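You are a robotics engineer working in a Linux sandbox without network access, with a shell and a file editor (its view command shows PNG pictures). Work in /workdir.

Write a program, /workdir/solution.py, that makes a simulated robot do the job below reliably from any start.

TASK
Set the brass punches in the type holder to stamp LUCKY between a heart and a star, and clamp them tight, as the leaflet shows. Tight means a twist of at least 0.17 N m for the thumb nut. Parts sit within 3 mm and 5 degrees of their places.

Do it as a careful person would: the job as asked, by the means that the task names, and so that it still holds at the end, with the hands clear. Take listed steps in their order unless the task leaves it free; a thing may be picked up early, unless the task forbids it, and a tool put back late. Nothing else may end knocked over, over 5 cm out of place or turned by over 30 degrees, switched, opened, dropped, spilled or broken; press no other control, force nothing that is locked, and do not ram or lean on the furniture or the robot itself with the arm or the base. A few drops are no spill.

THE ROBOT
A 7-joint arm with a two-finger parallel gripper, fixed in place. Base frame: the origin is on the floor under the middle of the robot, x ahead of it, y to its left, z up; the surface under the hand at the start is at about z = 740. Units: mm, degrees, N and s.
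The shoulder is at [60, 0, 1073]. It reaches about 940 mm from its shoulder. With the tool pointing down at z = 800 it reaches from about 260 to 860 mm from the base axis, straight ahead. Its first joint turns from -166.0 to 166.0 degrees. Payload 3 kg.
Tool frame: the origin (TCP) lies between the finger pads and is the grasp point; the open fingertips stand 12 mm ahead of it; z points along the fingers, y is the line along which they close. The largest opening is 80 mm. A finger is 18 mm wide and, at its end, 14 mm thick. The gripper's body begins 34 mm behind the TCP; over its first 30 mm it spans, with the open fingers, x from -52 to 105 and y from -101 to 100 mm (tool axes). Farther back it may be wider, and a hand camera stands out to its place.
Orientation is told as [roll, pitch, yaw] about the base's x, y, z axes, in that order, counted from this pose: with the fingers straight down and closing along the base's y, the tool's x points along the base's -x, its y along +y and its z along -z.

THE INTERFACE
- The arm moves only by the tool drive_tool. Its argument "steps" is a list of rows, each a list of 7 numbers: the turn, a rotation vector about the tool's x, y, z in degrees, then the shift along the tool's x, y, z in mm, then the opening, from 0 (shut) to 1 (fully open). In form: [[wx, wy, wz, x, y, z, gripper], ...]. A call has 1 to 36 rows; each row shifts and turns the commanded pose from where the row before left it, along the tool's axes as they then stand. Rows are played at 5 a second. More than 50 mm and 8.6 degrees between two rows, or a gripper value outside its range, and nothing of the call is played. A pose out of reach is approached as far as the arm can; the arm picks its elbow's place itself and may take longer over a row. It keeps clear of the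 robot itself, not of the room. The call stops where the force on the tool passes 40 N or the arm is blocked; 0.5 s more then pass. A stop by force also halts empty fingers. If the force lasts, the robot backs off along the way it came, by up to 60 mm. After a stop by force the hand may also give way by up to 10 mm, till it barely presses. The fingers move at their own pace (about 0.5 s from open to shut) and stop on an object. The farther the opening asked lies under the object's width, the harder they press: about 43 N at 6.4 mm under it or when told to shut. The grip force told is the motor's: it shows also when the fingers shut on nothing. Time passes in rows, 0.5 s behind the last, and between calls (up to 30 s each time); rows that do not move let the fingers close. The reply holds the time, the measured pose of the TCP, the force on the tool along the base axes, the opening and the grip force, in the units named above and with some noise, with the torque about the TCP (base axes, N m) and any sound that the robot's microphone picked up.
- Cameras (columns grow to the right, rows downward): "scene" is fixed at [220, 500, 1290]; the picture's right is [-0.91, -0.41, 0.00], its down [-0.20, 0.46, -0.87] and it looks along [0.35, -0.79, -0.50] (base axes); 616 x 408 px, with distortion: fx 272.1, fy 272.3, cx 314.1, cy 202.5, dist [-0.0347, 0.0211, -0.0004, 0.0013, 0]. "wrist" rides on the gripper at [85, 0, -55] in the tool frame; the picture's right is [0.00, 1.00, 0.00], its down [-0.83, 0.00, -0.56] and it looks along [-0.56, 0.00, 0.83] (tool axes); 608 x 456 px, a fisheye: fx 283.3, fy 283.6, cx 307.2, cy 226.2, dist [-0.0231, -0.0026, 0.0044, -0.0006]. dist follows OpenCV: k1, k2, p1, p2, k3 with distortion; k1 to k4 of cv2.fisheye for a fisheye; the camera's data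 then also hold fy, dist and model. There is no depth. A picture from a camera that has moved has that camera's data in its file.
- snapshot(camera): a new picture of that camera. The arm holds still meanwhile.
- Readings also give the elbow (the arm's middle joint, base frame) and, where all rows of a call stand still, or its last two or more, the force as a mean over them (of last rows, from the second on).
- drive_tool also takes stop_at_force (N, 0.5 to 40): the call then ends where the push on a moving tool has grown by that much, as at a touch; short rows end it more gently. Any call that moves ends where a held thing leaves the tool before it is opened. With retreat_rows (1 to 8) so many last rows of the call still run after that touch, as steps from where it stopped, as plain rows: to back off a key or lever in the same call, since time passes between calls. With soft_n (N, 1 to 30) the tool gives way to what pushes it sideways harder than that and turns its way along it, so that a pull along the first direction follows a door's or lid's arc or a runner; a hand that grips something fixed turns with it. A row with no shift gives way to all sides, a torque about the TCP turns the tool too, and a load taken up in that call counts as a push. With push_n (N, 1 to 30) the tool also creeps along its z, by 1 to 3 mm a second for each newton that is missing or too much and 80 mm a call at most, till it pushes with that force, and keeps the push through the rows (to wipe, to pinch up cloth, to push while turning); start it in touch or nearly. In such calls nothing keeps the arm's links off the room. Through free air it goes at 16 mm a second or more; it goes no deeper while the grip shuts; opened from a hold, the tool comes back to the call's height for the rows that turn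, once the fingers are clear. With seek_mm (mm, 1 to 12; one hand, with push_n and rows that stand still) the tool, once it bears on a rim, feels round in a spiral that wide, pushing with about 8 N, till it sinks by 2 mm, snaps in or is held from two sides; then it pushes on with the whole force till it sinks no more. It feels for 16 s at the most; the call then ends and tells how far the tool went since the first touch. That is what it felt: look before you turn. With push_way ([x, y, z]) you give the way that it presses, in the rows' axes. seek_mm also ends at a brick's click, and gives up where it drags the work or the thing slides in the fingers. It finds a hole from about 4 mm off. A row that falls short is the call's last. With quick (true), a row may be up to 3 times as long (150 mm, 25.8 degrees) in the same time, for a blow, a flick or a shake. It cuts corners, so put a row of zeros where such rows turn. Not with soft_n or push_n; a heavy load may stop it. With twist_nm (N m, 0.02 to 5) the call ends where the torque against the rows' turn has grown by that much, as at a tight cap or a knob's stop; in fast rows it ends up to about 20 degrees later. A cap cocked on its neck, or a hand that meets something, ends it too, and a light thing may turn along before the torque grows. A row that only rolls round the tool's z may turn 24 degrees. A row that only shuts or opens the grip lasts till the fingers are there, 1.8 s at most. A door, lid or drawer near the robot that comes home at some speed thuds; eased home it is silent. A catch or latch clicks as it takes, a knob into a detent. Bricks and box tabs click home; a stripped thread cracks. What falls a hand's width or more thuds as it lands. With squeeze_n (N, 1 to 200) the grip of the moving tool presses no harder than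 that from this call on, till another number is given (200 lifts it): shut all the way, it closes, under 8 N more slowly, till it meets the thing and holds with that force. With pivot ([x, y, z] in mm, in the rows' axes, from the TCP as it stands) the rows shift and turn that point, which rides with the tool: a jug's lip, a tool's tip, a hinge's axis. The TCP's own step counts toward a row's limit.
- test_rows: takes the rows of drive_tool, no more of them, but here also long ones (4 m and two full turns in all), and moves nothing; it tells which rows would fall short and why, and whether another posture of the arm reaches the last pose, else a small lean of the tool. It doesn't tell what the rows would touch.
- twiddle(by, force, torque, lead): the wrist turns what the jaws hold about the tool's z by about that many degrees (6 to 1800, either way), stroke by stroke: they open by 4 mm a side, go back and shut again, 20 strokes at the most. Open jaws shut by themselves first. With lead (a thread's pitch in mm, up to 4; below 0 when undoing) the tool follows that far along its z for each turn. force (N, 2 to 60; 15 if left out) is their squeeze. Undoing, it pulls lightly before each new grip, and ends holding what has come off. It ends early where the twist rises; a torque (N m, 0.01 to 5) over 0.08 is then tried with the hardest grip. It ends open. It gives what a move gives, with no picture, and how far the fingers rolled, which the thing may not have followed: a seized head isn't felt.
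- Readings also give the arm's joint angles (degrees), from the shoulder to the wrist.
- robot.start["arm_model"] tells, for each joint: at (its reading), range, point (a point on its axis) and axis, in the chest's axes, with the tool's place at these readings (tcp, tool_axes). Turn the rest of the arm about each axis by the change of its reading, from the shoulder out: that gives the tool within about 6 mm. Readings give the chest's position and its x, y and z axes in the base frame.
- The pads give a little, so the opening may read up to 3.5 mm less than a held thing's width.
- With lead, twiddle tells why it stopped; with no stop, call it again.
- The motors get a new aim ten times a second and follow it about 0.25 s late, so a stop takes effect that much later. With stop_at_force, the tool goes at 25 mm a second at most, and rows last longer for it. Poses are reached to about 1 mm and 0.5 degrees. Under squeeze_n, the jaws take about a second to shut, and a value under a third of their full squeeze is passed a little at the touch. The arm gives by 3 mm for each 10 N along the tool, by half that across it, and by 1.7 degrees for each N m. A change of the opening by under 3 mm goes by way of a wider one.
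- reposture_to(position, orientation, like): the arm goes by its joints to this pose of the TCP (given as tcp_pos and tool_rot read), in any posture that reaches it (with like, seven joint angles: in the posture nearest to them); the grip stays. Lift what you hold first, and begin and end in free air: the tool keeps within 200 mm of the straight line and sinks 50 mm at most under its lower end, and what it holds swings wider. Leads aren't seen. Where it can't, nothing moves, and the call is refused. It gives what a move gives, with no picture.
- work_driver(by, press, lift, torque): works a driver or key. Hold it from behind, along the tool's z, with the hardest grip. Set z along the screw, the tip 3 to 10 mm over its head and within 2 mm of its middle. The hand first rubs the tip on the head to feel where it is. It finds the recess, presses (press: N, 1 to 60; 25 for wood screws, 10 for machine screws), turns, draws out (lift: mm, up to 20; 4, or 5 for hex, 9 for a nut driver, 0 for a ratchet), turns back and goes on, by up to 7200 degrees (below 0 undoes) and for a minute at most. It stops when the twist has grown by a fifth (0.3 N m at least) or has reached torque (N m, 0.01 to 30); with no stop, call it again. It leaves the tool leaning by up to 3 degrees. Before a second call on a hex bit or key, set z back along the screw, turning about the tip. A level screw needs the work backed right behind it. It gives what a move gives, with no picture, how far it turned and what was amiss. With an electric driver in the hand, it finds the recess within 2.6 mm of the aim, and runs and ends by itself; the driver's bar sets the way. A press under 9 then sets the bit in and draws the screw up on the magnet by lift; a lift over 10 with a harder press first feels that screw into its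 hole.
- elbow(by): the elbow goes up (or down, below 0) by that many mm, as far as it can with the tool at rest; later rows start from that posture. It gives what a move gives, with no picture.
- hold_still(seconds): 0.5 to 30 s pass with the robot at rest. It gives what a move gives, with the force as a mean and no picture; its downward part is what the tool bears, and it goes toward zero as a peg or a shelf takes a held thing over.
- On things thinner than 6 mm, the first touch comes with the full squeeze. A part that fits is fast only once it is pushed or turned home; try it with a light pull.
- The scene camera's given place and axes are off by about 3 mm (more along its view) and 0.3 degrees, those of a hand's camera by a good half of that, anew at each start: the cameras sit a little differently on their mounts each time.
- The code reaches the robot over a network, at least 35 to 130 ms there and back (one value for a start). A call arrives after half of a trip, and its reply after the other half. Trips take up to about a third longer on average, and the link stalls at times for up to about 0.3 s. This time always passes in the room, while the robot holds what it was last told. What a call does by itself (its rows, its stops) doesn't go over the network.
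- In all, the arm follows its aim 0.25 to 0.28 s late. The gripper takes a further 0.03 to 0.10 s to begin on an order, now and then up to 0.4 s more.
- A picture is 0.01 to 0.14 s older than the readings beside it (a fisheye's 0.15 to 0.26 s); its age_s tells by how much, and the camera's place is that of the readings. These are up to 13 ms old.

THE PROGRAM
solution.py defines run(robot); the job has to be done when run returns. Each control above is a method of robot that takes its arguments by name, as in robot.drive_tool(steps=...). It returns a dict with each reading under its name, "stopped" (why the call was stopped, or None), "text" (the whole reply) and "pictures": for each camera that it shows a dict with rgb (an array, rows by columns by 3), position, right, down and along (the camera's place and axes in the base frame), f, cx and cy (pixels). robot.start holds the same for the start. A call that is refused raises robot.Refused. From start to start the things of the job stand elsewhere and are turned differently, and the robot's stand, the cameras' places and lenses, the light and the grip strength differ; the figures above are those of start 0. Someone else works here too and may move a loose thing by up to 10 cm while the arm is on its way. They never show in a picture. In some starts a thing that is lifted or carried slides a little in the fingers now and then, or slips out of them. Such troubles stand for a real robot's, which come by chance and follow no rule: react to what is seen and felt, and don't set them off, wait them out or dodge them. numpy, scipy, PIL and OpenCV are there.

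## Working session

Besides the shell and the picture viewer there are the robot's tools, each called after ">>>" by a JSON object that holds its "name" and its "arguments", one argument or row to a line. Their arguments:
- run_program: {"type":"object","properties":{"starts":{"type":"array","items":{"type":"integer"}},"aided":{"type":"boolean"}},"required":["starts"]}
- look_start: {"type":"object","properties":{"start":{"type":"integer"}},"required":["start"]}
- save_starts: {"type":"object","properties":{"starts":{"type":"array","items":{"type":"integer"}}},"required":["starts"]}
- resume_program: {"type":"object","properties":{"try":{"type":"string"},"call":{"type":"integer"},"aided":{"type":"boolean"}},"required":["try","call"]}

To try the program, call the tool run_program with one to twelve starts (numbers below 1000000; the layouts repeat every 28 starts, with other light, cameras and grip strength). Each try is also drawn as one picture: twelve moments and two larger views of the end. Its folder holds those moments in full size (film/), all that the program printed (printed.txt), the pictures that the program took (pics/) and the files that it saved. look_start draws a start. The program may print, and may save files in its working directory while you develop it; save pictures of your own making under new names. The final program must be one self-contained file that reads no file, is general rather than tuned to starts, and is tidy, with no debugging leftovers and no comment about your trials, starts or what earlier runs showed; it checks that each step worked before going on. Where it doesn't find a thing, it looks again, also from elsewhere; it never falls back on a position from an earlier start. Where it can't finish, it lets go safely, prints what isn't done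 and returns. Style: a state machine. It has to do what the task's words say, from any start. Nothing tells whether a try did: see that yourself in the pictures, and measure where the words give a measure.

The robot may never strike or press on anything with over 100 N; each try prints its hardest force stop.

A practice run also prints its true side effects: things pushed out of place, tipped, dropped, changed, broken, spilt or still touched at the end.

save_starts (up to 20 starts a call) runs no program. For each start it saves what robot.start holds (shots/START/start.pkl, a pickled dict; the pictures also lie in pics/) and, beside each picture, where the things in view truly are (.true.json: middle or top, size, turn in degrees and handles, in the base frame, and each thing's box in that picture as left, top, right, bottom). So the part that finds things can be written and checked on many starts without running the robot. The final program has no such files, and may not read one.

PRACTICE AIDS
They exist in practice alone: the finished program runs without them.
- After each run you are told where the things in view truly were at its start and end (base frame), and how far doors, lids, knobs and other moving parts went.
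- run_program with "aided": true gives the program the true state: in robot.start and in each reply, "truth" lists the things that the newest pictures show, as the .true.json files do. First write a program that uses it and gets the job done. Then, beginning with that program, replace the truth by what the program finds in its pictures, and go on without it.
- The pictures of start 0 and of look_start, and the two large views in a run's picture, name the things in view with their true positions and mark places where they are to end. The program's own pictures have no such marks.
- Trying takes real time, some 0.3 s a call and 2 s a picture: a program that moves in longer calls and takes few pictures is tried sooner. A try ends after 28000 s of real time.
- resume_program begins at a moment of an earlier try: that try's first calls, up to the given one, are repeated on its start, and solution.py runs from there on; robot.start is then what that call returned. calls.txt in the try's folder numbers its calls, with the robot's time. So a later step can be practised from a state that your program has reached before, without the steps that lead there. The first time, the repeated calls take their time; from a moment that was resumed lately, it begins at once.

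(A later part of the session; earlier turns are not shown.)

>>> {"name": "run_program", "arguments": {
  "starts": [0,11,15,17],
  "aided": true
}}

```text
start 0: the program ran to its end; ended at 359 s after 250 calls; force stops 0; side effects: none; picture: runs/014_start0/film.png
truly, at the start (base frame, mm): star punch middle [751.0, 158.0, 756.0], turned -75.0 degrees; letter y punch middle [760.0, 66.0, 756.0], turned 92.0 degrees; letter k punch middle [707.0, 220.0, 756.0], turned -91.0 degrees; letter c punch middle [759.0, 15.0, 756.0], turned 179.0 degrees; letter u punch middle [704.0, 67.0, 756.0], turned -1.0 degrees; letter l punch middle [763.0, 219.0, 756.0], turned 89.0 degrees; heart punch middle [705.0, 118.0, 756.0], turned -87.0 degrees; keeper plate middle [726.0, -162.0, 754.0], turned -84.0 degrees; thumb nut middle [514.0, 222.0, 747.0], turned -24.0 degrees; thumb nut middle [525.0, -220.0, 747.0], turned 124.0 degrees; type holder middle [570.0, 40.0, 756.0], turned -90.0 degrees; keeper rest middle [726.0, -162.0, 746.0], turned -84.0 degrees
truly, at the end (base frame, mm): star punch middle [751.0, 158.0, 756.0], turned -75.0 degrees; letter y punch middle [680.0, 24.0, 760.0], turned -75.0 degrees; letter k punch middle [726.0, 197.0, 756.0], turned -97.0 degrees; letter c punch middle [464.0, 69.0, 753.0], turned 84.0 degrees; letter u punch middle [487.0, -56.0, 748.0], turned -41.0 degrees; letter l punch middle [763.0, 219.0, 756.0], turned 89.0 degrees; heart punch middle [571.0, 75.0, 760.0], turned -168.0 degrees; keeper plate middle [583.0, 109.0, 762.0], turned -31.0 degrees; thumb nut middle [644.0, -49.0, 747.0], turned 26.0 degrees; thumb nut middle [511.0, 165.0, 747.0], turned -32.0 degrees; type holder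 middle [570.0, 40.0, 756.0], turned -90.0 degrees; letter v punch middle [706.0, 169.0, 756.0], turned 89.0 degrees; letter j punch middle [706.0, 17.0, 756.0], turned -93.0 degrees; type tray middle [733.0, 118.0, 745.0], turned -91.0 degrees; letter t punch middle [761.0, 117.0, 756.0], turned -1.0 degrees; keeper rest middle [726.0, -162.0, 746.0], turned -84.0 degrees
e': [751.0, 158.0, 756.0], 'size': [16.0, 26.0, 23.0], 'yaw': -75.0, 'tilt': 0, 'foot_top_z': [744.0, 767.0]}, {'name': 'letter y punch', 'centre': [760.0, 66.0, 756.0], 'size': [16.0, 26.0, 23.0], 'yaw': 92.0, 'tilt': 0, 'foot_top_z': [744.0, 767.0]}, {'name': 'letter k punch', 'centre': [707.0, 220.0, 756.0], 'size': [16.0, 26.0, 23.0], 'yaw': -91.0, 'tilt': 0, 'foot_top_z': [744.0, 767.0]}, {'name': 'letter c punch', 'centre': [759.0, 15.0, 756.0], 'size': [16.0, 26.0, 23.0], 'yaw': 179.0, 'tilt': 0, 'foot_top_z': [744.0, 767.0]}, {'name': 'letter u punch', 'centre': [704.0, 67.0, 756.0], 'size': [16.0, 26.0, 23.0], 'yaw': -1.0, 'tilt': 0, 'foot_top_z': [744.0, 767.0]}, {'name': 'letter l punch', 'centre': [763.0, 219.0, 756.0], 'size': [16.0, 26.0, 23.0], 'yaw': 89.0, 'tilt': 0, 'foot_top_z': [744.0, 767.0]}, {'name': 'heart punch', 'centre': [705.0, 118.0, 756.0], 'size': [16.0, 26.0, 23.0], 'yaw': -87.0, 'tilt': 0, 'foot_top_z': [744.0, 767.0]}, {'name': 'keeper plate', 'centre': [726.0, -162.0, 754.0], 'size': [190.0, 33.0, 5.0], 'yaw': -84.0, 'tilt': 0, 'foot_top_z': [752.0, 757.0]}, {'name': 'thumb nut', 'centre': [514.0, 222.0, 747.0], 'size': [24.0, 24.0, 14.0], 'yaw': -24.0, 'tilt': 0, 'foot_top_z': [740.0, 754.0]}, {'name': 'thumb nut', 'centre': [525.0, -220.0, 747.0], 'size': [24.0, 24.0, 14.0], 'yaw': 124.0, 'tilt': 0, 'foot_top_z': [740.0, 754.0]}, {'name': 'type holder', 'centre': [570.0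, 40.0, 756.0], 'size': [200.0, 44.0, 33.0], 'yaw': -90.0, 'tilt': 0, 'foot_top_z': [740.0, 773.0]}, {'name': 'letter j punch', 'centre': [703.0, 16.0, 756.0], 'size': [16.0, 26.0, 23.0], 'yaw': -96.0, 'tilt': 0, 'foot_top_z': [744.0, 767.0]}, {'name': 'letter v punch', 'centre': [706.0, 169.0, 756.0], 'size': [16.0, 26.0, 23.0], 'yaw': 89.0, 'tilt': 0, 'foot_top_z': [744.0, 767.0]}, {'name': 'type tray', 'centre': [733.0, 118.0, 745.0], 'size': [280.0, 135.0, 11.0], 'yaw': -91.0, 'tilt': 0, 'foot_top_z': [740.0, 751.0]}, {'name': 'letter t punch', 'centre': [761.0, 117.0, 756.0], 'size': [16.0, 26.0, 23.0], 'yaw': -1.0, 'tilt': 0, 'foot_top_z': [744.0, 767.0]}, {'name': 'keeper rest', 'centre': [726.0, -162.0, 746.0], 'size': [142.0, 52.0, 12.0], 'yaw': -84.0, 'tilt': 0, 'foot_top_z': [740.0, 752.0]}], 'pictures': {}}
K Trouble('it is no longer where it was')
U 18 90 [740.0, 756.0]
heart 26 110 [744.0, 777.0]
C 34 90 [740.0, 766.0]
Y 42 24 [744.0, 776.0]
left nut 51 180 [740.0, 754.0]
right nut 60 180 [740.0, 754.0]
keeper 69 0 [760.0, 765.0]
clock 358.6

start 11: the program ran to its end; ended at 380 s after 271 calls; force stops 0; side effects: none; picture: runs/014_start11/film.png
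truly, at the start (base frame, mm): star punch middle [736.0, 189.0, 756.0], turned -100.0 degrees; letter y punch middle [719.0, 86.0, 756.0], turned -12.0 degrees; letter k punch middle [684.0, 244.0, 756.0], turned -94.0 degrees; letter c punch middle [725.0, 37.0, 756.0], turned 176.0 degrees; letter u punch middle [673.0, 92.0, 756.0], turned -4.0 degrees; letter l punch middle [740.0, 240.0, 756.0], turned 86.0 degrees; heart punch middle [661.0, 149.0, 756.0], turned 117.0 degrees; keeper plate middle [651.0, -169.0, 754.0], turned -90.0 degrees; thumb nut middle [491.0, -25.0, 747.0], turned -133.0 degrees; thumb nut middle [636.0, -42.0, 747.0], turned -88.0 degrees
truly, at the end (base frame, mm): star punch middle [736.0, 189.0, 756.0], turned -100.0 degrees; letter y punch middle [614.0, 9.0, 757.0], turned -83.0 degrees; letter k punch middle [561.0, 196.0, 748.0], turned -65.0 degrees; letter c punch middle [666.0, -74.0, 748.0], turned -54.0 degrees; letter u punch middle [468.0, 156.0, 752.0], turned 64.0 degrees; letter l punch middle [740.0, 240.0, 756.0], turned 86.0 degrees; heart punch middle [662.0, 90.0, 756.0], turned 146.0 degrees; keeper plate middle [544.0, 119.0, 760.0], turned 101.0 degrees; thumb nut middle [512.0, -8.0, 747.0], turned -116.0 degrees; thumb nut middle [664.0, -45.0, 747.0], turned 137.0 degrees; type holder middle [570.0, 40.0, 756.0], turned -90.0 degrees; letter j punch middle [669.0, 41.0, 756.0], turned -99.0 degrees; letter v punch middle [680.0, 193.0, 756.0], turned 86.0 degrees; type tray middle [705.0, 141.0, 745.0], turned -94.0 degrees; letter t punch middle [733.0, 138.0, 756.0], turned -4.0 degrees; keeper rest middle [651.0, -169.0, 746.0], turned -90.0 degrees
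'centre': [736.0, 189.0, 756.0], 'size': [16.0, 26.0, 23.0], 'yaw': -100.0, 'tilt': 0, 'foot_top_z': [744.0, 767.0]}, {'name': 'letter y punch', 'centre': [719.0, 86.0, 756.0], 'size': [16.0, 26.0, 23.0], 'yaw': -12.0, 'tilt': 0, 'foot_top_z': [744.0, 767.0]}, {'name': 'letter k punch', 'centre': [684.0, 244.0, 756.0], 'size': [16.0, 26.0, 23.0], 'yaw': -94.0, 'tilt': 0, 'foot_top_z': [744.0, 767.0]}, {'name': 'letter c punch', 'centre': [725.0, 37.0, 756.0], 'size': [16.0, 26.0, 23.0], 'yaw': 176.0, 'tilt': 0, 'foot_top_z': [744.0, 767.0]}, {'name': 'letter u punch', 'centre': [673.0, 92.0, 756.0], 'size': [16.0, 26.0, 23.0], 'yaw': -4.0, 'tilt': 0, 'foot_top_z': [744.0, 767.0]}, {'name': 'letter l punch', 'centre': [740.0, 240.0, 756.0], 'size': [16.0, 26.0, 23.0], 'yaw': 86.0, 'tilt': 0, 'foot_top_z': [744.0, 767.0]}, {'name': 'heart punch', 'centre': [661.0, 149.0, 756.0], 'size': [16.0, 26.0, 23.0], 'yaw': 117.0, 'tilt': 0, 'foot_top_z': [744.0, 767.0]}, {'name': 'keeper plate', 'centre': [651.0, -169.0, 754.0], 'size': [190.0, 33.0, 5.0], 'yaw': -90.0, 'tilt': 0, 'foot_top_z': [752.0, 757.0]}, {'name': 'thumb nut', 'centre': [491.0, -25.0, 747.0], 'size': [24.0, 24.0, 14.0], 'yaw': -133.0, 'tilt': 0, 'foot_top_z': [740.0, 754.0]}, {'name': 'thumb nut', 'centre': [636.0, -42.0, 747.0], 'size': [24.0, 24.0, 14.0], 'yaw': -88.0, 'tilt': 0, 'foot_top_z': [740.0, 754.0]}, {'name': 'type holder', 'centre': [570.0, 40.0, 756.0], 'size': [200.0, 44.0, 33.0], 'yaw': -90.0, 'tilt': 0, 'foot_top_z': [740.0, 773.0]}, {'name': 'letter j punch', 'centre': [669.0, 41.0, 756.0], 'size': [16.0, 26.0, 23.0], 'yaw': -99.0, 'tilt': 0, 'foot_top_z': [744.0, 767.0]}, {'name': 'type tray', 'centre': [705.0, 141.0, 745.0], 'size': [280.0, 135.0, 11.0], 'yaw': -94.0, 'tilt': 0, 'foot_top_z':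 [740.0, 751.0]}, {'name': 'letter v punch', 'centre': [680.0, 193.0, 756.0], 'size': [16.0, 26.0, 23.0], 'yaw': 86.0, 'tilt': 0, 'foot_top_z': [744.0, 767.0]}, {'name': 'letter t punch', 'centre': [733.0, 139.0, 756.0], 'size': [16.0, 26.0, 23.0], 'yaw': -4.0, 'tilt': 0, 'foot_top_z': [744.0, 767.0]}, {'name': 'keeper rest', 'centre': [651.0, -169.0, 746.0], 'size': [142.0, 52.0, 12.0], 'yaw': -90.0, 'tilt': 0, 'foot_top_z': [740.0, 752.0]}], 'pictures': {}}
K 15 90 [740.0, 756.0]
U 25 110 [736.0, 769.0]
heart 33 0 [744.0, 767.0]
C 44 90 [740.0, 756.0]
Y 52 60 [739.0, 774.0]
left nut 61 180 [740.0, 754.0]
right nut Trouble('the fingers are empty')
keeper 75 27 [740.0, 779.0]
clock 379.6

start 15: the program ran to its end; ended at 399 s after 278 calls; force stops 0; side effects: none; picture: runs/014_start15/film.png
truly, at the start (base frame, mm): star punch middle [735.0, 342.0, 756.0], turned -91.0 degrees; letter y punch middle [764.0, 242.0, 756.0], turned -7.0 degrees; letter k punch middle [675.0, 388.0, 756.0], turned -85.0 degrees; letter c punch middle [749.0, 190.0, 756.0], turned -175.0 degrees; letter u punch middle [689.0, 235.0, 756.0], turned 5.0 degrees; letter l punch middle [731.0, 393.0, 756.0], turned 95.0 degrees; heart punch middle [684.0, 286.0, 756.0], turned -81.0 degrees; keeper plate middle [734.0, -11.0, 754.0], turned -109.0 degrees; thumb nut middle [492.0, 53.0, 747.0], turned -147.0 degrees; thumb nut middle [632.0, -97.0, 747.0], turned 119.0 degrees; type holder middle [570.0, 140.0, 756.0], turned -90.0 degrees; letter j punch middle [694.0, 184.0, 756.0], turned -90.0 degrees; letter v punch middle [680.0, 337.0, 756.0], turned 95.0 degrees; type tray middle [712.0, 289.0, 745.0], turned -85.0 degrees
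truly, at the end (base frame, mm): star punch middle [735.0, 342.0, 756.0], turned -91.0 degrees; letter y punch middle [646.0, 104.0, 748.0], turned -165.0 degrees; letter k punch middle [593.0, -12.0, 748.0], turned 108.0 degrees; letter c punch middle [500.0, 208.0, 752.0], turned -105.0 degrees; letter u punch middle [634.0, 210.0, 748.0], turned 82.0 degrees; letter l punch middle [731.0, 393.0, 756.0], turned 95.0 degrees; heart punch middle [501.0, 100.0, 748.0], turned -169.0 degrees; keeper plate middle [659.0, 146.0, 758.0], turned -96.0 degrees; thumb nut middle [714.0, 13.0, 747.0], turned 97.0 degrees; thumb nut middle [495.0, 139.0, 752.0], turned -118.0 degrees; letter j punch middle [694.0, 184.0, 756.0], turned -90.0 degrees; type holder middle [570.0, 140.0, 756.0], turned -90.0 degrees; type tray middle [712.0, 289.0, 745.0], turned -85.0 degrees; letter t punch middle [740.0, 291.0, 756.0], turned 5.0 degrees; keeper rest middle [734.0, -11.0, 746.0], turned -109.0 degrees; letter v punch middle [680.0, 337.0, 756.0], turned 95.0 degrees
tar punch', 'centre': [735.0, 342.0, 756.0], 'size': [16.0, 26.0, 23.0], 'yaw': -91.0, 'tilt': 0, 'foot_top_z': [744.0, 767.0]}, {'name': 'letter y punch', 'centre': [764.0, 242.0, 756.0], 'size': [16.0, 26.0, 23.0], 'yaw': -7.0, 'tilt': 0, 'foot_top_z': [744.0, 767.0]}, {'name': 'letter k punch', 'centre': [675.0, 388.0, 756.0], 'size': [16.0, 26.0, 23.0], 'yaw': -85.0, 'tilt': 0, 'foot_top_z': [744.0, 767.0]}, {'name': 'letter c punch', 'centre': [749.0, 190.0, 756.0], 'size': [16.0, 26.0, 23.0], 'yaw': -175.0, 'tilt': 0, 'foot_top_z': [744.0, 767.0]}, {'name': 'letter u punch', 'centre': [689.0, 235.0, 756.0], 'size': [16.0, 26.0, 23.0], 'yaw': 5.0, 'tilt': 0, 'foot_top_z': [744.0, 767.0]}, {'name': 'letter l punch',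 'centre': [731.0, 393.0, 756.0], 'size': [16.0, 26.0, 23.0], 'yaw': 95.0, 'tilt': 0, 'foot_top_z': [744.0, 767.0]}, {'name': 'heart punch', 'centre': [684.0, 286.0, 756.0], 'size': [16.0, 26.0, 23.0], 'yaw': -81.0, 'tilt': 0, 'foot_top_z': [744.0, 767.0]}, {'name': 'keeper plate', 'centre': [734.0, -11.0, 754.0], 'size': [190.0, 33.0, 5.0], 'yaw': -109.0, 'tilt': 0, 'foot_top_z': [752.0, 757.0]}, {'name': 'thumb nut', 'centre': [492.0, 53.0, 747.0], 'size': [24.0, 24.0, 14.0], 'yaw': -147.0, 'tilt': 0, 'foot_top_z': [740.0, 754.0]}, {'name': 'thumb nut', 'centre': [632.0, -97.0, 747.0], 'size': [24.0, 24.0, 14.0], 'yaw': 119.0, 'tilt': 0, 'foot_top_z': [740.0, 754.0]}, {'name': 'type holder', 'centre': [570.0, 140.0, 756.0], 'size': [200.0, 44.0, 33.0], 'yaw': -90.0, 'tilt': 0, 'foot_top_z': [740.0, 773.0]}, {'name': 'letter j punch', 'centre': [694.0, 184.0, 756.0], 'size': [16.0, 26.0, 23.0], 'yaw': -90.0, 'tilt': 0, 'foot_top_z': [744.0, 767.0]}, {'name': 'type tray', 'centre': [712.0, 289.0, 745.0], 'size': [280.0, 135.0, 11.0], 'yaw': -85.0, 'tilt': 0, 'foot_top_z': [740.0, 751.0]}, {'name': 'letter v punch', 'centre': [680.0, 337.0, 756.0], 'size': [16.0, 26.0, 23.0], 'yaw': 95.0, 'tilt': 0, 'foot_top_z': [744.0, 767.0]}, {'name': 'letter t punch', 'centre': [740.0, 291.0, 756.0], 'size': [16.0, 26.0, 23.0], 'yaw': 5.0, 'tilt': 0, 'foot_top_z': [744.0, 767.0]}, {'name': 'keeper rest', 'centre': [734.0, -11.0, 746.0], 'size': [142.0, 52.0, 12.0], 'yaw': -109.0, 'tilt': 0, 'foot_top_z': [740.0, 752.0]}], 'pictures': {}}
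K 15 90 [740.0, 756.0]
U 26 90 [740.0, 767.0]
heart 34 90 [740.0, 756.0]
C 42 90 [740.0, 766.0]
Y 50 90 [740.0, 756.0]
left nut 59 90 [738.0, 766.0]
right nut 68 180 [740.0, 754.0]
keeper 77 0 [756.0, 761.0]
clock 399.0

start 17: the program ran to its end; ended at 362 s after 265 calls; force stops 0; side effects: none; picture: runs/014_start17/film.png
truly, at the start (base frame, mm): star punch middle [751.0, 133.0, 756.0], turned -97.0 degrees; letter y punch middle [750.0, 31.0, 756.0], turned 92.0 degrees; letter k punch middle [696.0, 185.0, 756.0], turned -91.0 degrees; letter c punch middle [750.0, -20.0, 756.0], turned 179.0 degrees; letter u punch middle [708.0, 15.0, 756.0], turned -117.0 degrees; letter l punch middle [752.0, 184.0, 756.0], turned 89.0 degrees; heart punch middle [706.0, 86.0, 756.0], turned 133.0 degrees; keeper plate middle [675.0, -269.0, 754.0], turned -77.0 degrees; thumb nut middle [485.0, -51.0, 747.0], turned -71.0 degrees; thumb nut middle [516.0, -274.0, 747.0], turned 84.0 degrees; type holder middle [570.0, -10.0, 756.0], turned -90.0 degrees; keeper rest middle [675.0, -269.0, 746.0], turned -77.0 degrees; letter j punch middle [694.0, -19.0, 756.0], turned -96.0 degrees
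truly, at the end (base frame, mm): star punch middle [751.0, 133.0, 756.0], turned -97.0 degrees; letter y punch middle [615.0, -157.0, 748.0], turned 9.0 degrees; letter k punch middle [434.0, 142.0, 748.0], turned 0.0 degrees; letter c punch middle [571.0, -1.0, 762.0], turned 0.0 degrees; letter u punch middle [689.0, -101.0, 753.0], turned 58.0 degrees; letter l punch middle [752.0, 184.0, 756.0], turned 89.0 degrees; heart punch middle [634.0, -34.0, 753.0], turned 168.0 degrees; keeper plate middle [563.0, -144.0, 748.0], turned 24.0 degrees; thumb nut middle [485.0, -51.0, 747.0], turned -71.0 degrees; thumb nut middle [615.0, 65.0, 749.0], turned 24.0 degrees; type holder middle [570.0, -10.0, 756.0], turned -90.0 degrees; keeper rest middle [675.0, -269.0, 746.0], turned -77.0 degrees; letter j punch middle [694.0, -19.0, 756.0], turned -96.0 degrees; type tray middle [723.0, 82.0, 745.0], turned -91.0 degrees; letter t punch middle [751.0, 82.0, 756.0], turned -1.0 degrees; letter v punch middle [695.0, 134.0, 756.0], turned 89.0 degrees
, 'centre': [751.0, 133.0, 756.0], 'size': [16.0, 26.0, 23.0], 'yaw': -97.0, 'tilt': 0, 'foot_top_z': [744.0, 767.0]}, {'name': 'letter y punch', 'centre': [750.0, 31.0, 756.0], 'size': [16.0, 26.0, 23.0], 'yaw': 92.0, 'tilt': 0, 'foot_top_z': [744.0, 767.0]}, {'name': 'letter k punch', 'centre': [696.0, 185.0, 756.0], 'size': [16.0, 26.0, 23.0], 'yaw': -91.0, 'tilt': 0, 'foot_top_z': [744.0, 767.0]}, {'name': 'letter c punch', 'centre': [750.0, -20.0, 756.0], 'size': [16.0, 26.0, 23.0], 'yaw': 179.0, 'tilt': 0, 'foot_top_z': [744.0, 767.0]}, {'name': 'letter u punch', 'centre': [708.0, 15.0, 756.0], 'size': [16.0, 26.0, 23.0], 'yaw': -117.0, 'tilt': 0, 'foot_top_z': [744.0, 767.0]}, {'name': 'letter l punch', 'centre': [752.0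, 184.0, 756.0], 'size': [16.0, 26.0, 23.0], 'yaw': 89.0, 'tilt': 0, 'foot_top_z': [744.0, 767.0]}, {'name': 'heart punch', 'centre': [706.0, 86.0, 756.0], 'size': [16.0, 26.0, 23.0], 'yaw': 133.0, 'tilt': 0, 'foot_top_z': [744.0, 767.0]}, {'name': 'keeper plate', 'centre': [675.0, -269.0, 754.0], 'size': [190.0, 33.0, 5.0], 'yaw': -77.0, 'tilt': 0, 'foot_top_z': [752.0, 757.0]}, {'name': 'thumb nut', 'centre': [485.0, -51.0, 747.0], 'size': [24.0, 24.0, 14.0], 'yaw': -71.0, 'tilt': 0, 'foot_top_z': [740.0, 754.0]}, {'name': 'thumb nut', 'centre': [516.0, -274.0, 747.0], 'size': [24.0, 24.0, 14.0], 'yaw': 84.0, 'tilt': 0, 'foot_top_z': [740.0, 754.0]}, {'name': 'type holder', 'centre': [570.0, -10.0, 756.0], 'size': [200.0, 44.0, 33.0], 'yaw': -90.0, 'tilt': 0, 'foot_top_z': [740.0, 773.0]}, {'name': 'letter j punch', 'centre': [694.0, -19.0, 756.0], 'size': [16.0, 26.0, 23.0], 'yaw': -96.0, 'tilt': 0, 'foot_top_z': [744.0, 767.0]}, {'name': 'letter v punch', 'centre': [695.0, 134.0, 756.0], 'size': [16.0, 26.0, 23.0], 'yaw': 89.0, 'tilt': 0, 'foot_top_z': [744.0, 767.0]}, {'name': 'type tray', 'centre': [723.0, 82.0, 745.0], 'size': [280.0, 135.0, 11.0], 'yaw': -91.0, 'tilt': 0, 'foot_top_z': [740.0, 751.0]}, {'name': 'letter t punch', 'centre': [751.0, 82.0, 756.0], 'size': [16.0, 26.0, 23.0], 'yaw': -1.0, 'tilt': 0, 'foot_top_z': [744.0, 767.0]}, {'name': 'keeper rest', 'centre': [675.0, -269.0, 746.0], 'size': [142.0, 52.0, 12.0], 'yaw': -77.0, 'tilt': 0, 'foot_top_z': [740.0, 752.0]}], 'pictures': {}}
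K 15 90 [740.0, 756.0]
U 25 90 [740.0, 766.0]
heart 33 90 [740.0, 766.0]
C 41 95 [747.0, 776.0]
Y 49 90 [740.0, 756.0]
left nut Trouble('the fingers are empty')
right nut 64 25 [736.0, 762.0]
keeper 73 22 [740.0, 757.0]
clock 362.4
```

```bash
cd /workdir && ls && wc -l src/*.py && cat build.sh devwrap.py lg.sh ed.py && cat src/a_head.py src/b_geom.py
```

```text
M0.pkl
build.sh
cal.py
crops.py
dev.py
devwrap.py
ed.py
h1.py
h2.py
leaf.py
lg.sh
lib0.py
lib1.py
m1.py
m2.py
m3.py
pics
runs
shots
solution.py
src
start0
survey.py
survey2.py
t1.py
t2.py
t3.py
t4.py
t5.py
t6.py
   64 src/a_head.py
  193 src/b_geom.py
  250 src/c_models.py
  126 src/d_find.py
  133 src/e_arm.py
   81 src/f_grasp.py
  398 src/g_job.py
 1245 total
#!/bin/bash
cd /workdir
if [ "$1" = final ]; then cat src/*.py > solution.py; else cat src/*.py devwrap.py $1 > solution.py; fi
python -c "import solution" && wc -l solution.py


# ======== development recorder
import pickle, time, traceback
np.set_printoptions(precision=1, suppress=True, linewidth=200)
_LOG = []
_N = [0, 0]
def six(T): return np.r_[T[:3, 3], Rotation.from_matrix(T[:3, :3]).as_euler('xyz', degrees=True)]
def f6(T): return '[' + ' '.join(f'{x:.1f}' for x in six(T)) + ']'
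def log(*a): _LOG.append(' '.join(str(x) for x in a))
_print = print
def print(*a): log('!!', *a); _print(f'[call {_N[0]} pic {_N[1]}]', *a)
class _Rec:
    def __init__(s, r): s.r, s.start, s.Refused, s.last = r, r.start, r.Refused, r.start
    def __getattr__(s, name):
        def call(**k):
            out = getattr(s.r, name)(**k); _N[0] += 1
            J = _J[0]; iH = inverse(J.holder) if J.holder is not None else np.eye(4)
            if name == 'snapshot':
                _N[1] += 1
                pickle.dump({'pictures': out['pictures'], 'last': {a: b for a, b in s.last.items() if a != 'pictures'}, 'mount': J.arm.mount, 'hand': J.arm.hand, 'holder': J.holder, 'held': J.held, 'part': J.part, 'seen': dict(J.seen), 'done': set(J.done), 'leaflet': J.arm.leaflet, 'truth': out.get('truth')}, open(f'p{_N[1]}.pkl', 'wb'))
                key = {'keeper': 'keeper plate', 'star': 'star punch', 'heart': 'heart punch'}.get(J.part, 'thumb nut' if 'nut' in J.part else f'letter {J.part.lower()} punch')
                log(f'  #{_N[0]} pic p{_N[1]}', *[f"true {f6((iH if J.held is None else inverse(J.arm.hand)) @ pose(*t['centre'], yaw=t['yaw']))} tilt {t['tilt']}" for t in out.get('truth') or [] if t['name'] == key])
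            else:
                s.last = out
                log(f'  #{_N[0]}', out['clock'], name[:5], len(k.get('steps', [])), ' '.join(f'{a[:5]}={b}' for a, b in k.items() if a != 'steps'), '->', f6(iH @ pose(*J.arm.bias + out['tcp_pos'], *out['tool_rot'])),
                    'F', iH[:3, :3] @ out.get('mean force', out['force']), 'T', out['wrist_torque'], 'w', out['width'], out['grip_force'], (out['stopped'] or '')[:90],
                    *[(a, b) for a, b in out.items() if a not in _KNOWN and not a.startswith('stopped in')])
            return out
        return call
_KNOWN = {'stopped', 'text', 'clock', 'tcp_pos', 'tool_rot', 'force', 'mean force', 'wrist_torque', 'width', 'grip_force', 'joint angles', 'elbow', 'chest position', 'chest axes', 'truth', 'pictures', "joints allow a turn about the tool's z of"}
_J = [None]
def _wrap(name):
    f = getattr(Job, name)
    def g(self, *a, **k):
        t = time.process_time()
        if name not in _AFTER: log(f'== {name} {self.part}')
        out = f(self, *a, **k)
        if name in _AFTER: log(f'   {name} ({time.process_time() - t:.1f}s):', _AFTER[name](self, out))
        if name == 'calibrate': log('   holder', f6(self.holder), 'mount', six(self.arm.mount).round(2).tolist(), 'leaflet', f6(inverse(self.holder) @ self.arm.leaflet))
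        return out
    g.__name__ = name
    setattr(Job, name, g)
_AFTER = {'measure': lambda s, o: f6(inverse(s.holder) @ o) + f' fit {_FIT[-1][1]:.2f} free {f6(inverse(s.holder) @ _FIT[-2][0])}', 'inspect': lambda s, o: 'hand in part ' + f6(inverse(s.held)) + f' fit {_FIT[-1][1]:.2f} {o}',
          'plan_grasp': lambda s, o: f'{f6(o[0].hand)} cost {o[0].cost:.1f} open {o[1]}', 'study': lambda s, o: ' '.join(s.seen) + ' | ' + (f6(inverse(s.holder) @ s.seen[s.part]) if s.part in s.seen else '-'),
          'sits': lambda s, o: f'{o} {f6(inverse(s.holder) @ _FIT[-1][0])} fit {_FIT[-1][1]:.2f}'}
for _n in 'survey calibrate locate approach pick park set_punch set_keeper set_nut run_down tighten verify check_row review recover finish measure inspect plan_grasp study sits'.split():
    if hasattr(Job, _n): _wrap(_n)
_FIT = []
_refine = refine
def refine(*a, **k):
    out = _refine(*a, **k); _FIT.append(out); return out
def run(robot):
    _J[0] = Job(_Rec(robot))
    try:
        HOOK(_J[0])
        _J[0].run()
    except Exception:
        print(traceback.format_exc())
    finally:
        _print('clock', _J[0].arm.reading['clock'])
        open('log.txt', 'w').write('\n'.join(_LOG) + '\n')
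def HOOK(job): pass
#!/bin/bash
sed -e 's/stopped in row/SIR/; s/the force on the tool changed by as much.*//; s/soft_=/s/; s/stop_=/t/; s/drive //; s/ 0.0 0.0 / /g' runs/$1/log.txt | cut -c1-220
def sub(f,a,b,n=1):
    s=open('/workdir/'+f).read();assert a in s,(f,a);open('/workdir/'+f,'w').write(s.replace(a,b) if n==0 else s.replace(a,b,n))
def between(f,a,b,new):
    s=open('/workdir/'+f).read();i=s.index(a);j=s.index(b,i+1) if b else len(s);open('/workdir/'+f,'w').write(s[:i]+new+s[j:])
"""Sets star, Y, K, C, U, L and heart in the type holder and clamps them.

A state machine (class Job) finds, picks, places and checks one part after the
other. Poses are 4x4 matrices in mm; a part's frame lies in the middle of its
underside. In the holder's frame x runs from the star to the heart, y points
away from the red stripe and z = 0 is the table.
"""
from collections import Counter, namedtuple
from functools import lru_cache
from itertools import product

import cv2
import numpy as np
from scipy.ndimage import gaussian_filter1d, map_coordinates, maximum_filter
from scipy.optimize import least_squares
from scipy.spatial.transform import Rotation

# ---------------------------------------------------------------- the kit

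ROUGH_TABLE_Z = 740.0
ROW = ("star", "Y", "K", "C", "U", "L", "heart")
NUTS = ("left nut", "right nut")
STEPS = ROW + ("keeper",) + NUTS

HOLDER_TOP, POCKET_FLOOR, POCKET_END, POCKET_SIDE = 20.0, 8.0, 56.85, 13.4
STUD_X, STUD_TOP = 80.0, 33.0
TRAY_FLOOR, BOARD_TOP, REST_TOP = 4.0, 10.0, 12.0
PUNCH_WIDTH, FOOT_LENGTH, HEAD_LENGTH = 16.0, 26.0, 19.0
SHOULDER_Z, FACE_Z, GLYPH_Z = 12.3, 22.15, 23.65
KEEPER_WIDTH, KEEPER_HEIGHT = 33.0, 5.0
LEAFLET_LEAN, LEAFLET_HALF_WIDTH = 30.0, 210.0
NUT_WIDTH, NUT_HEIGHT, NUT_COLLAR, THREAD_PITCH = 23.0, 14.0, 4.8, 1.0
SEATED_NUT = POCKET_FLOOR + SHOULDER_Z + KEEPER_HEIGHT

# Centre lines of the mirrored letters; J, T and V are spare punches.
STROKE_WIDTH = 2.85
LETTERS = {
    "Y": [[(-4.6, 6.2), (0, 0), (4.6, 6.2)], [(0, 0), (0, -6.2)]],
    "K": [[(4.6, 6.2), (4.6, -6.2)], [(-4.2, 6.2), (4.6, -1.2)], [(1.4, 1.5), (-4.6, -6.2)]],
    "C": [[(-4.5, 3.9), (-2.4, 6.2), (2.3, 6.2), (4.6, 3.3), (4.6, -3.3), (2.3, -6.2),
           (-2.4, -6.2), (-4.5, -3.9)]],
    "U": [[(-4.6, 6.2), (-4.6, -3.3), (-2.5, -6.2), (2.5, -6.2), (4.6, -3.3), (4.6, 6.2)]],
    "L": [[(4.6, 6.2), (4.6, -6.2), (-4.4, -6.2)]],
    "J": [[(-4.1, 6.2), (-4.1, -3.3), (-2.3, -6.2), (2.1, -6.2), (4.2, -3.3)]],
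    "T": [[(-4.6, 6.2), (4.6, 6.2)], [(0, 6.2), (0, -6.2)]],
    "V": [[(-4.6, 6.2), (0, -6.2), (4.6, 6.2)]],
}
GLYPHS = ("star", "heart") + tuple(LETTERS)

# ---------------------------------------------------------------- the robot

FULL_OPENING, FINGERTIP, FINGER_HALF_WIDTH, FINGER_THICKNESS = 80.0, 12.0, 9.0, 14.0
# The hand frame is the tool frame turned over: z runs up the fingers, x away from the camera.
TOOL_DOWN = np.diag([-1.0, 1.0, -1.0, 1.0])
HAND_CORNERS = np.array([(x, s * y, z) for s in (-1, 1) for x, y, z in (
    (-18, 101, 34), (18, 101, 34), (-32, 104, 64), (32, 104, 64), (-105, 22, 34), (52, 25, 34))], float)
WRIST_REACH, WRIST_ABOVE, WRIST_INWARD = 706.0, 207.4, 88.0
TWIST_RANGE = (-115.0, 205.0)
SQUEEZE = 45.0
SNUG_TORQUE, TIGHT_TORQUE, AMPLE_TORQUE = 0.14, 0.2, 0.26
TRAVEL_HEIGHT = 72.0
NUT_OPENING = 36.0
NUT_GRIP = 7.5  # fingertips this high on a seated nut pass over the punches


# ---------------------------------------------------------------- geometry

def pose(x=0.0, y=0.0, z=0.0, roll=0.0, pitch=0.0, yaw=0.0):
    matrix = np.eye(4)
    matrix[:3, :3] = Rotation.from_euler("xyz", [roll, pitch, yaw], degrees=True).as_matrix()
    matrix[:3, 3] = x, y, z
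    return matrix


inverse = np.linalg.inv


def carry(frame, points):
    """Points given in a frame, as seen from that frame's parent."""
    return np.asarray(points, float) @ frame[:3, :3].T + frame[:3, 3]


def unit(vectors):
    return vectors / (np.linalg.norm(vectors, axis=-1, keepdims=True) + 1e-12)


def wrap(angle):
    return (angle + 180.0) % 360.0 - 180.0


def bearing(vector):
    return float(np.degrees(np.arctan2(vector[1], vector[0])))


def yaw_of(frame):
    return bearing(frame[:2, 0])


def tilt_of(frame):
    return float(np.degrees(np.arccos(np.clip(frame[2, 2], -1.0, 1.0))))


def apart(a, b):
    """Level distance between two poses."""
    return float(np.linalg.norm(a[:2, 3] - b[:2, 3]))


def distance(a, b):
    return float(np.linalg.norm(a[:3, 3] - b[:3, 3]))


def raised(frame, height):
    return pose(z=height) @ frame


def ray_entry(eye, points, boxes):
    """Where rays first enter any box: 0 at the eye, 1 at their point, inf for a miss."""
    ways = points - eye + 1e-9
    entry = np.full(ways.shape[:-1], np.inf)
    for low, high in boxes:
        a, b = (np.array(low) - eye) / ways, (np.array(high) - eye) / ways
        near, far = np.minimum(a, b).max(-1), np.maximum(a, b).min(-1)
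        entry = np.where((near < far) & (far > 0), np.minimum(entry, near), entry)
    return entry


# ---------------------------------------------------------------- pictures

GREY, YELLOW, BLUE = range(3)
CHANNEL_MIX = np.array([[0.3, 0.59, 0.11], [0.5, 0.5, -1.0], [-1.0, 0.0, 1.0]], np.float32)


def hand_boxes(opening):
    """What hides things from the wrist camera: the gripper's body and fingers."""
    half = opening / 2
    boxes = [((-22, -104, 32), (22, 104, 90))]
    for wide, inner, outer, low, high in ((10, 1.5, 15.5, -12.7, 12), (13, 6, 29, 6, 34)):
        boxes.append(((-wide, half + inner, low), (wide, half + outer, high)))
        boxes.append(((-wide, -half - outer, low), (wide, -half - inner, high)))
    return boxes


class View:
    """A white-balanced picture with its camera and the hand that hides part of it."""

    def __init__(self, picture, hand=None, opening=0.0, mount=np.eye(4)):
        self.lens, self.hand, self.opening = picture, hand, opening
        self.given = np.eye(4)
        self.given[:3] = np.column_stack([picture[k] for k in ("right", "down", "along", "position")])
        self.remount(mount)
        rgb = np.asarray(picture["rgb"], np.float32)
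        self.size = np.array(rgb.shape[1::-1])
        white = np.median((rgb if hand is None else self.body_patch(rgb)).reshape(-1, 3), axis=0) + 1
        self.rgb = rgb * (white.mean() / white)
        self.channels = self.rgb @ CHANNEL_MIX.T

    def body_patch(self, rgb):
        """Pixels of the gripper's white body."""
        spots = [(-20, y, z) for y in range(-30, 31, 3) for z in (44, 46, 48)]
        columns, rows = np.clip(self.project(carry(self.hand, spots)).astype(int), 0, self.size - 1).T
        return rgb[rows, columns]

    def remount(self, mount):
        self.camera = self.given @ mount
        self.eye = self.camera[:3, 3]

    def project(self, points):
        x, y, z = np.moveaxis((points - self.eye) @ self.camera[:3, :3], -1, 0)
        lens = self.lens
        k = lens.get("dist", np.zeros(5))
        if lens.get("model") == "fisheye":
            radius = np.hypot(x, y) + 1e-12
            angle = np.minimum(np.arctan2(radius, z), 1.6)
            s = angle ** 2
            scale = angle * (1 + s * (k[0] + s * (k[1] + s * (k[2] + s * k[3])))) / radius
            u, v = x * scale, y * scale
        else:
            depth = np.maximum(z, 1.0)
            x, y = x / depth, y / depth
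            s = np.minimum(x * x + y * y, 3.0)
            scale = 1 + s * (k[0] + s * (k[1] + s * k[4]))
            u = x * scale + 2 * k[2] * x * y + k[3] * (s + 2 * x * x)
            v = y * scale + 2 * k[3] * x * y + k[2] * (s + 2 * y * y)
        return np.stack([lens["cx"] + lens["f"] * u, lens["cy"] + lens.get("fy", lens["f"]) * v], -1)

    def shows(self, points):
        pixels = self.project(points)
        shown = ((pixels > 3) & (pixels < self.size - 4)).all(-1)
        if self.lens.get("model") == "fisheye":
            shown &= np.linalg.norm(pixels - self.size / 2, axis=-1) < 0.48 * self.size[0]
        if self.hand is not None:
            to_hand = inverse(self.hand)
            shown &= ray_entry(carry(to_hand, self.eye), carry(to_hand, points), hand_boxes(self.opening)) > 1
        return shown

    def sample(self, pixels, channel, blur=0.0):
        image = cv2.GaussianBlur(self.channels, (0, 0), blur) if blur else self.channels
        where = [pixels[..., 1], pixels[..., 0], np.broadcast_to(channel, pixels.shape[:-1])]
        return map_coordinates(image, where, order=1, mode="nearest")


def ramp(values, low, high):
    return np.clip((values - low) / (high - low), 0, 1).astype(np.float32)


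class Plan:
    """A view redrawn on the xy plane of a frame: columns along x, rows along y."""

    def __init__(self, view, frame, half_x, half_y, step):
        self.frame, self.step = frame, step
        x, y = np.meshgrid(np.arange(-half_x, half_x + step / 2, step),
                           np.arange(-half_y, half_y + step / 2, step))
        self.points = carry(frame, np.dstack([x, y, np.zeros_like(x)]))
        self.shown = view.shows(self.points)
        self.rgb = cv2.remap(view.rgb, view.project(self.points).astype(np.float32), None, cv2.INTER_LINEAR)
        self.rgb[~self.shown] = 0
        self.grey = self.rgb @ CHANNEL_MIX[GREY]
        red, green, blue = np.moveaxis(self.rgb / (self.rgb.sum(-1, keepdims=True) + 30), -1, 0)
        self.redness, self.yellowness, self.blueness = red - green, green - blue, blue - red

    def peaks(self, score, least, spacing):
        """Rows and columns of the score's peaks, the highest first."""
        tops = np.argwhere((score > least) & (score == maximum_filter(score, int(spacing / self.step) | 1)))
        kept = []
        for top in sorted(tops, key=lambda cell: -score[tuple(cell)]):
            if all(np.linalg.norm(top - other) * self.step > spacing for other in kept):
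                kept.append(top)
        return [tuple(top) for top in kept]

    def match(self, layers, radius, angles, least, spacing):
        """Poses of a pattern. A layer is (image, weight, region(x, y)); its mean there counts."""
        ticks = np.arange(-round(radius / self.step), round(radius / self.step) + 1) * self.step
        u, v = np.meshgrid(ticks, ticks)
        best, turn = np.full(self.grey.shape, -np.inf), np.zeros(self.grey.shape)
        for angle in angles:
            c, s = np.cos(np.radians(angle)), np.sin(np.radians(angle))
            score = 0
            for image, weight, region in layers:
                kernel = region(c * u + s * v, c * v - s * u).astype(np.float32)
                kernel *= weight / kernel.sum()
                score = score + cv2.filter2D(image, -1, kernel, borderType=cv2.BORDER_CONSTANT)
            turn[score > best] = angle
            best = np.maximum(best, score)
        return [pose(*self.points[cell], yaw=yaw_of(self.frame) + turn[cell])
                for cell in self.peaks(best, least, spacing)]


def oblong(half_x, half_y, at_y=0.0, without=None):
    def region(x, y):
        inside = (abs(x) <= half_x) & (abs(y - at_y) <= half_y)
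        return inside if without is None else inside & ~without(x, y)
    return region


def ring(inner, outer):
    return lambda x, y: (np.hypot(x, y) >= inner) & (np.hypot(x, y) <= outer)
```

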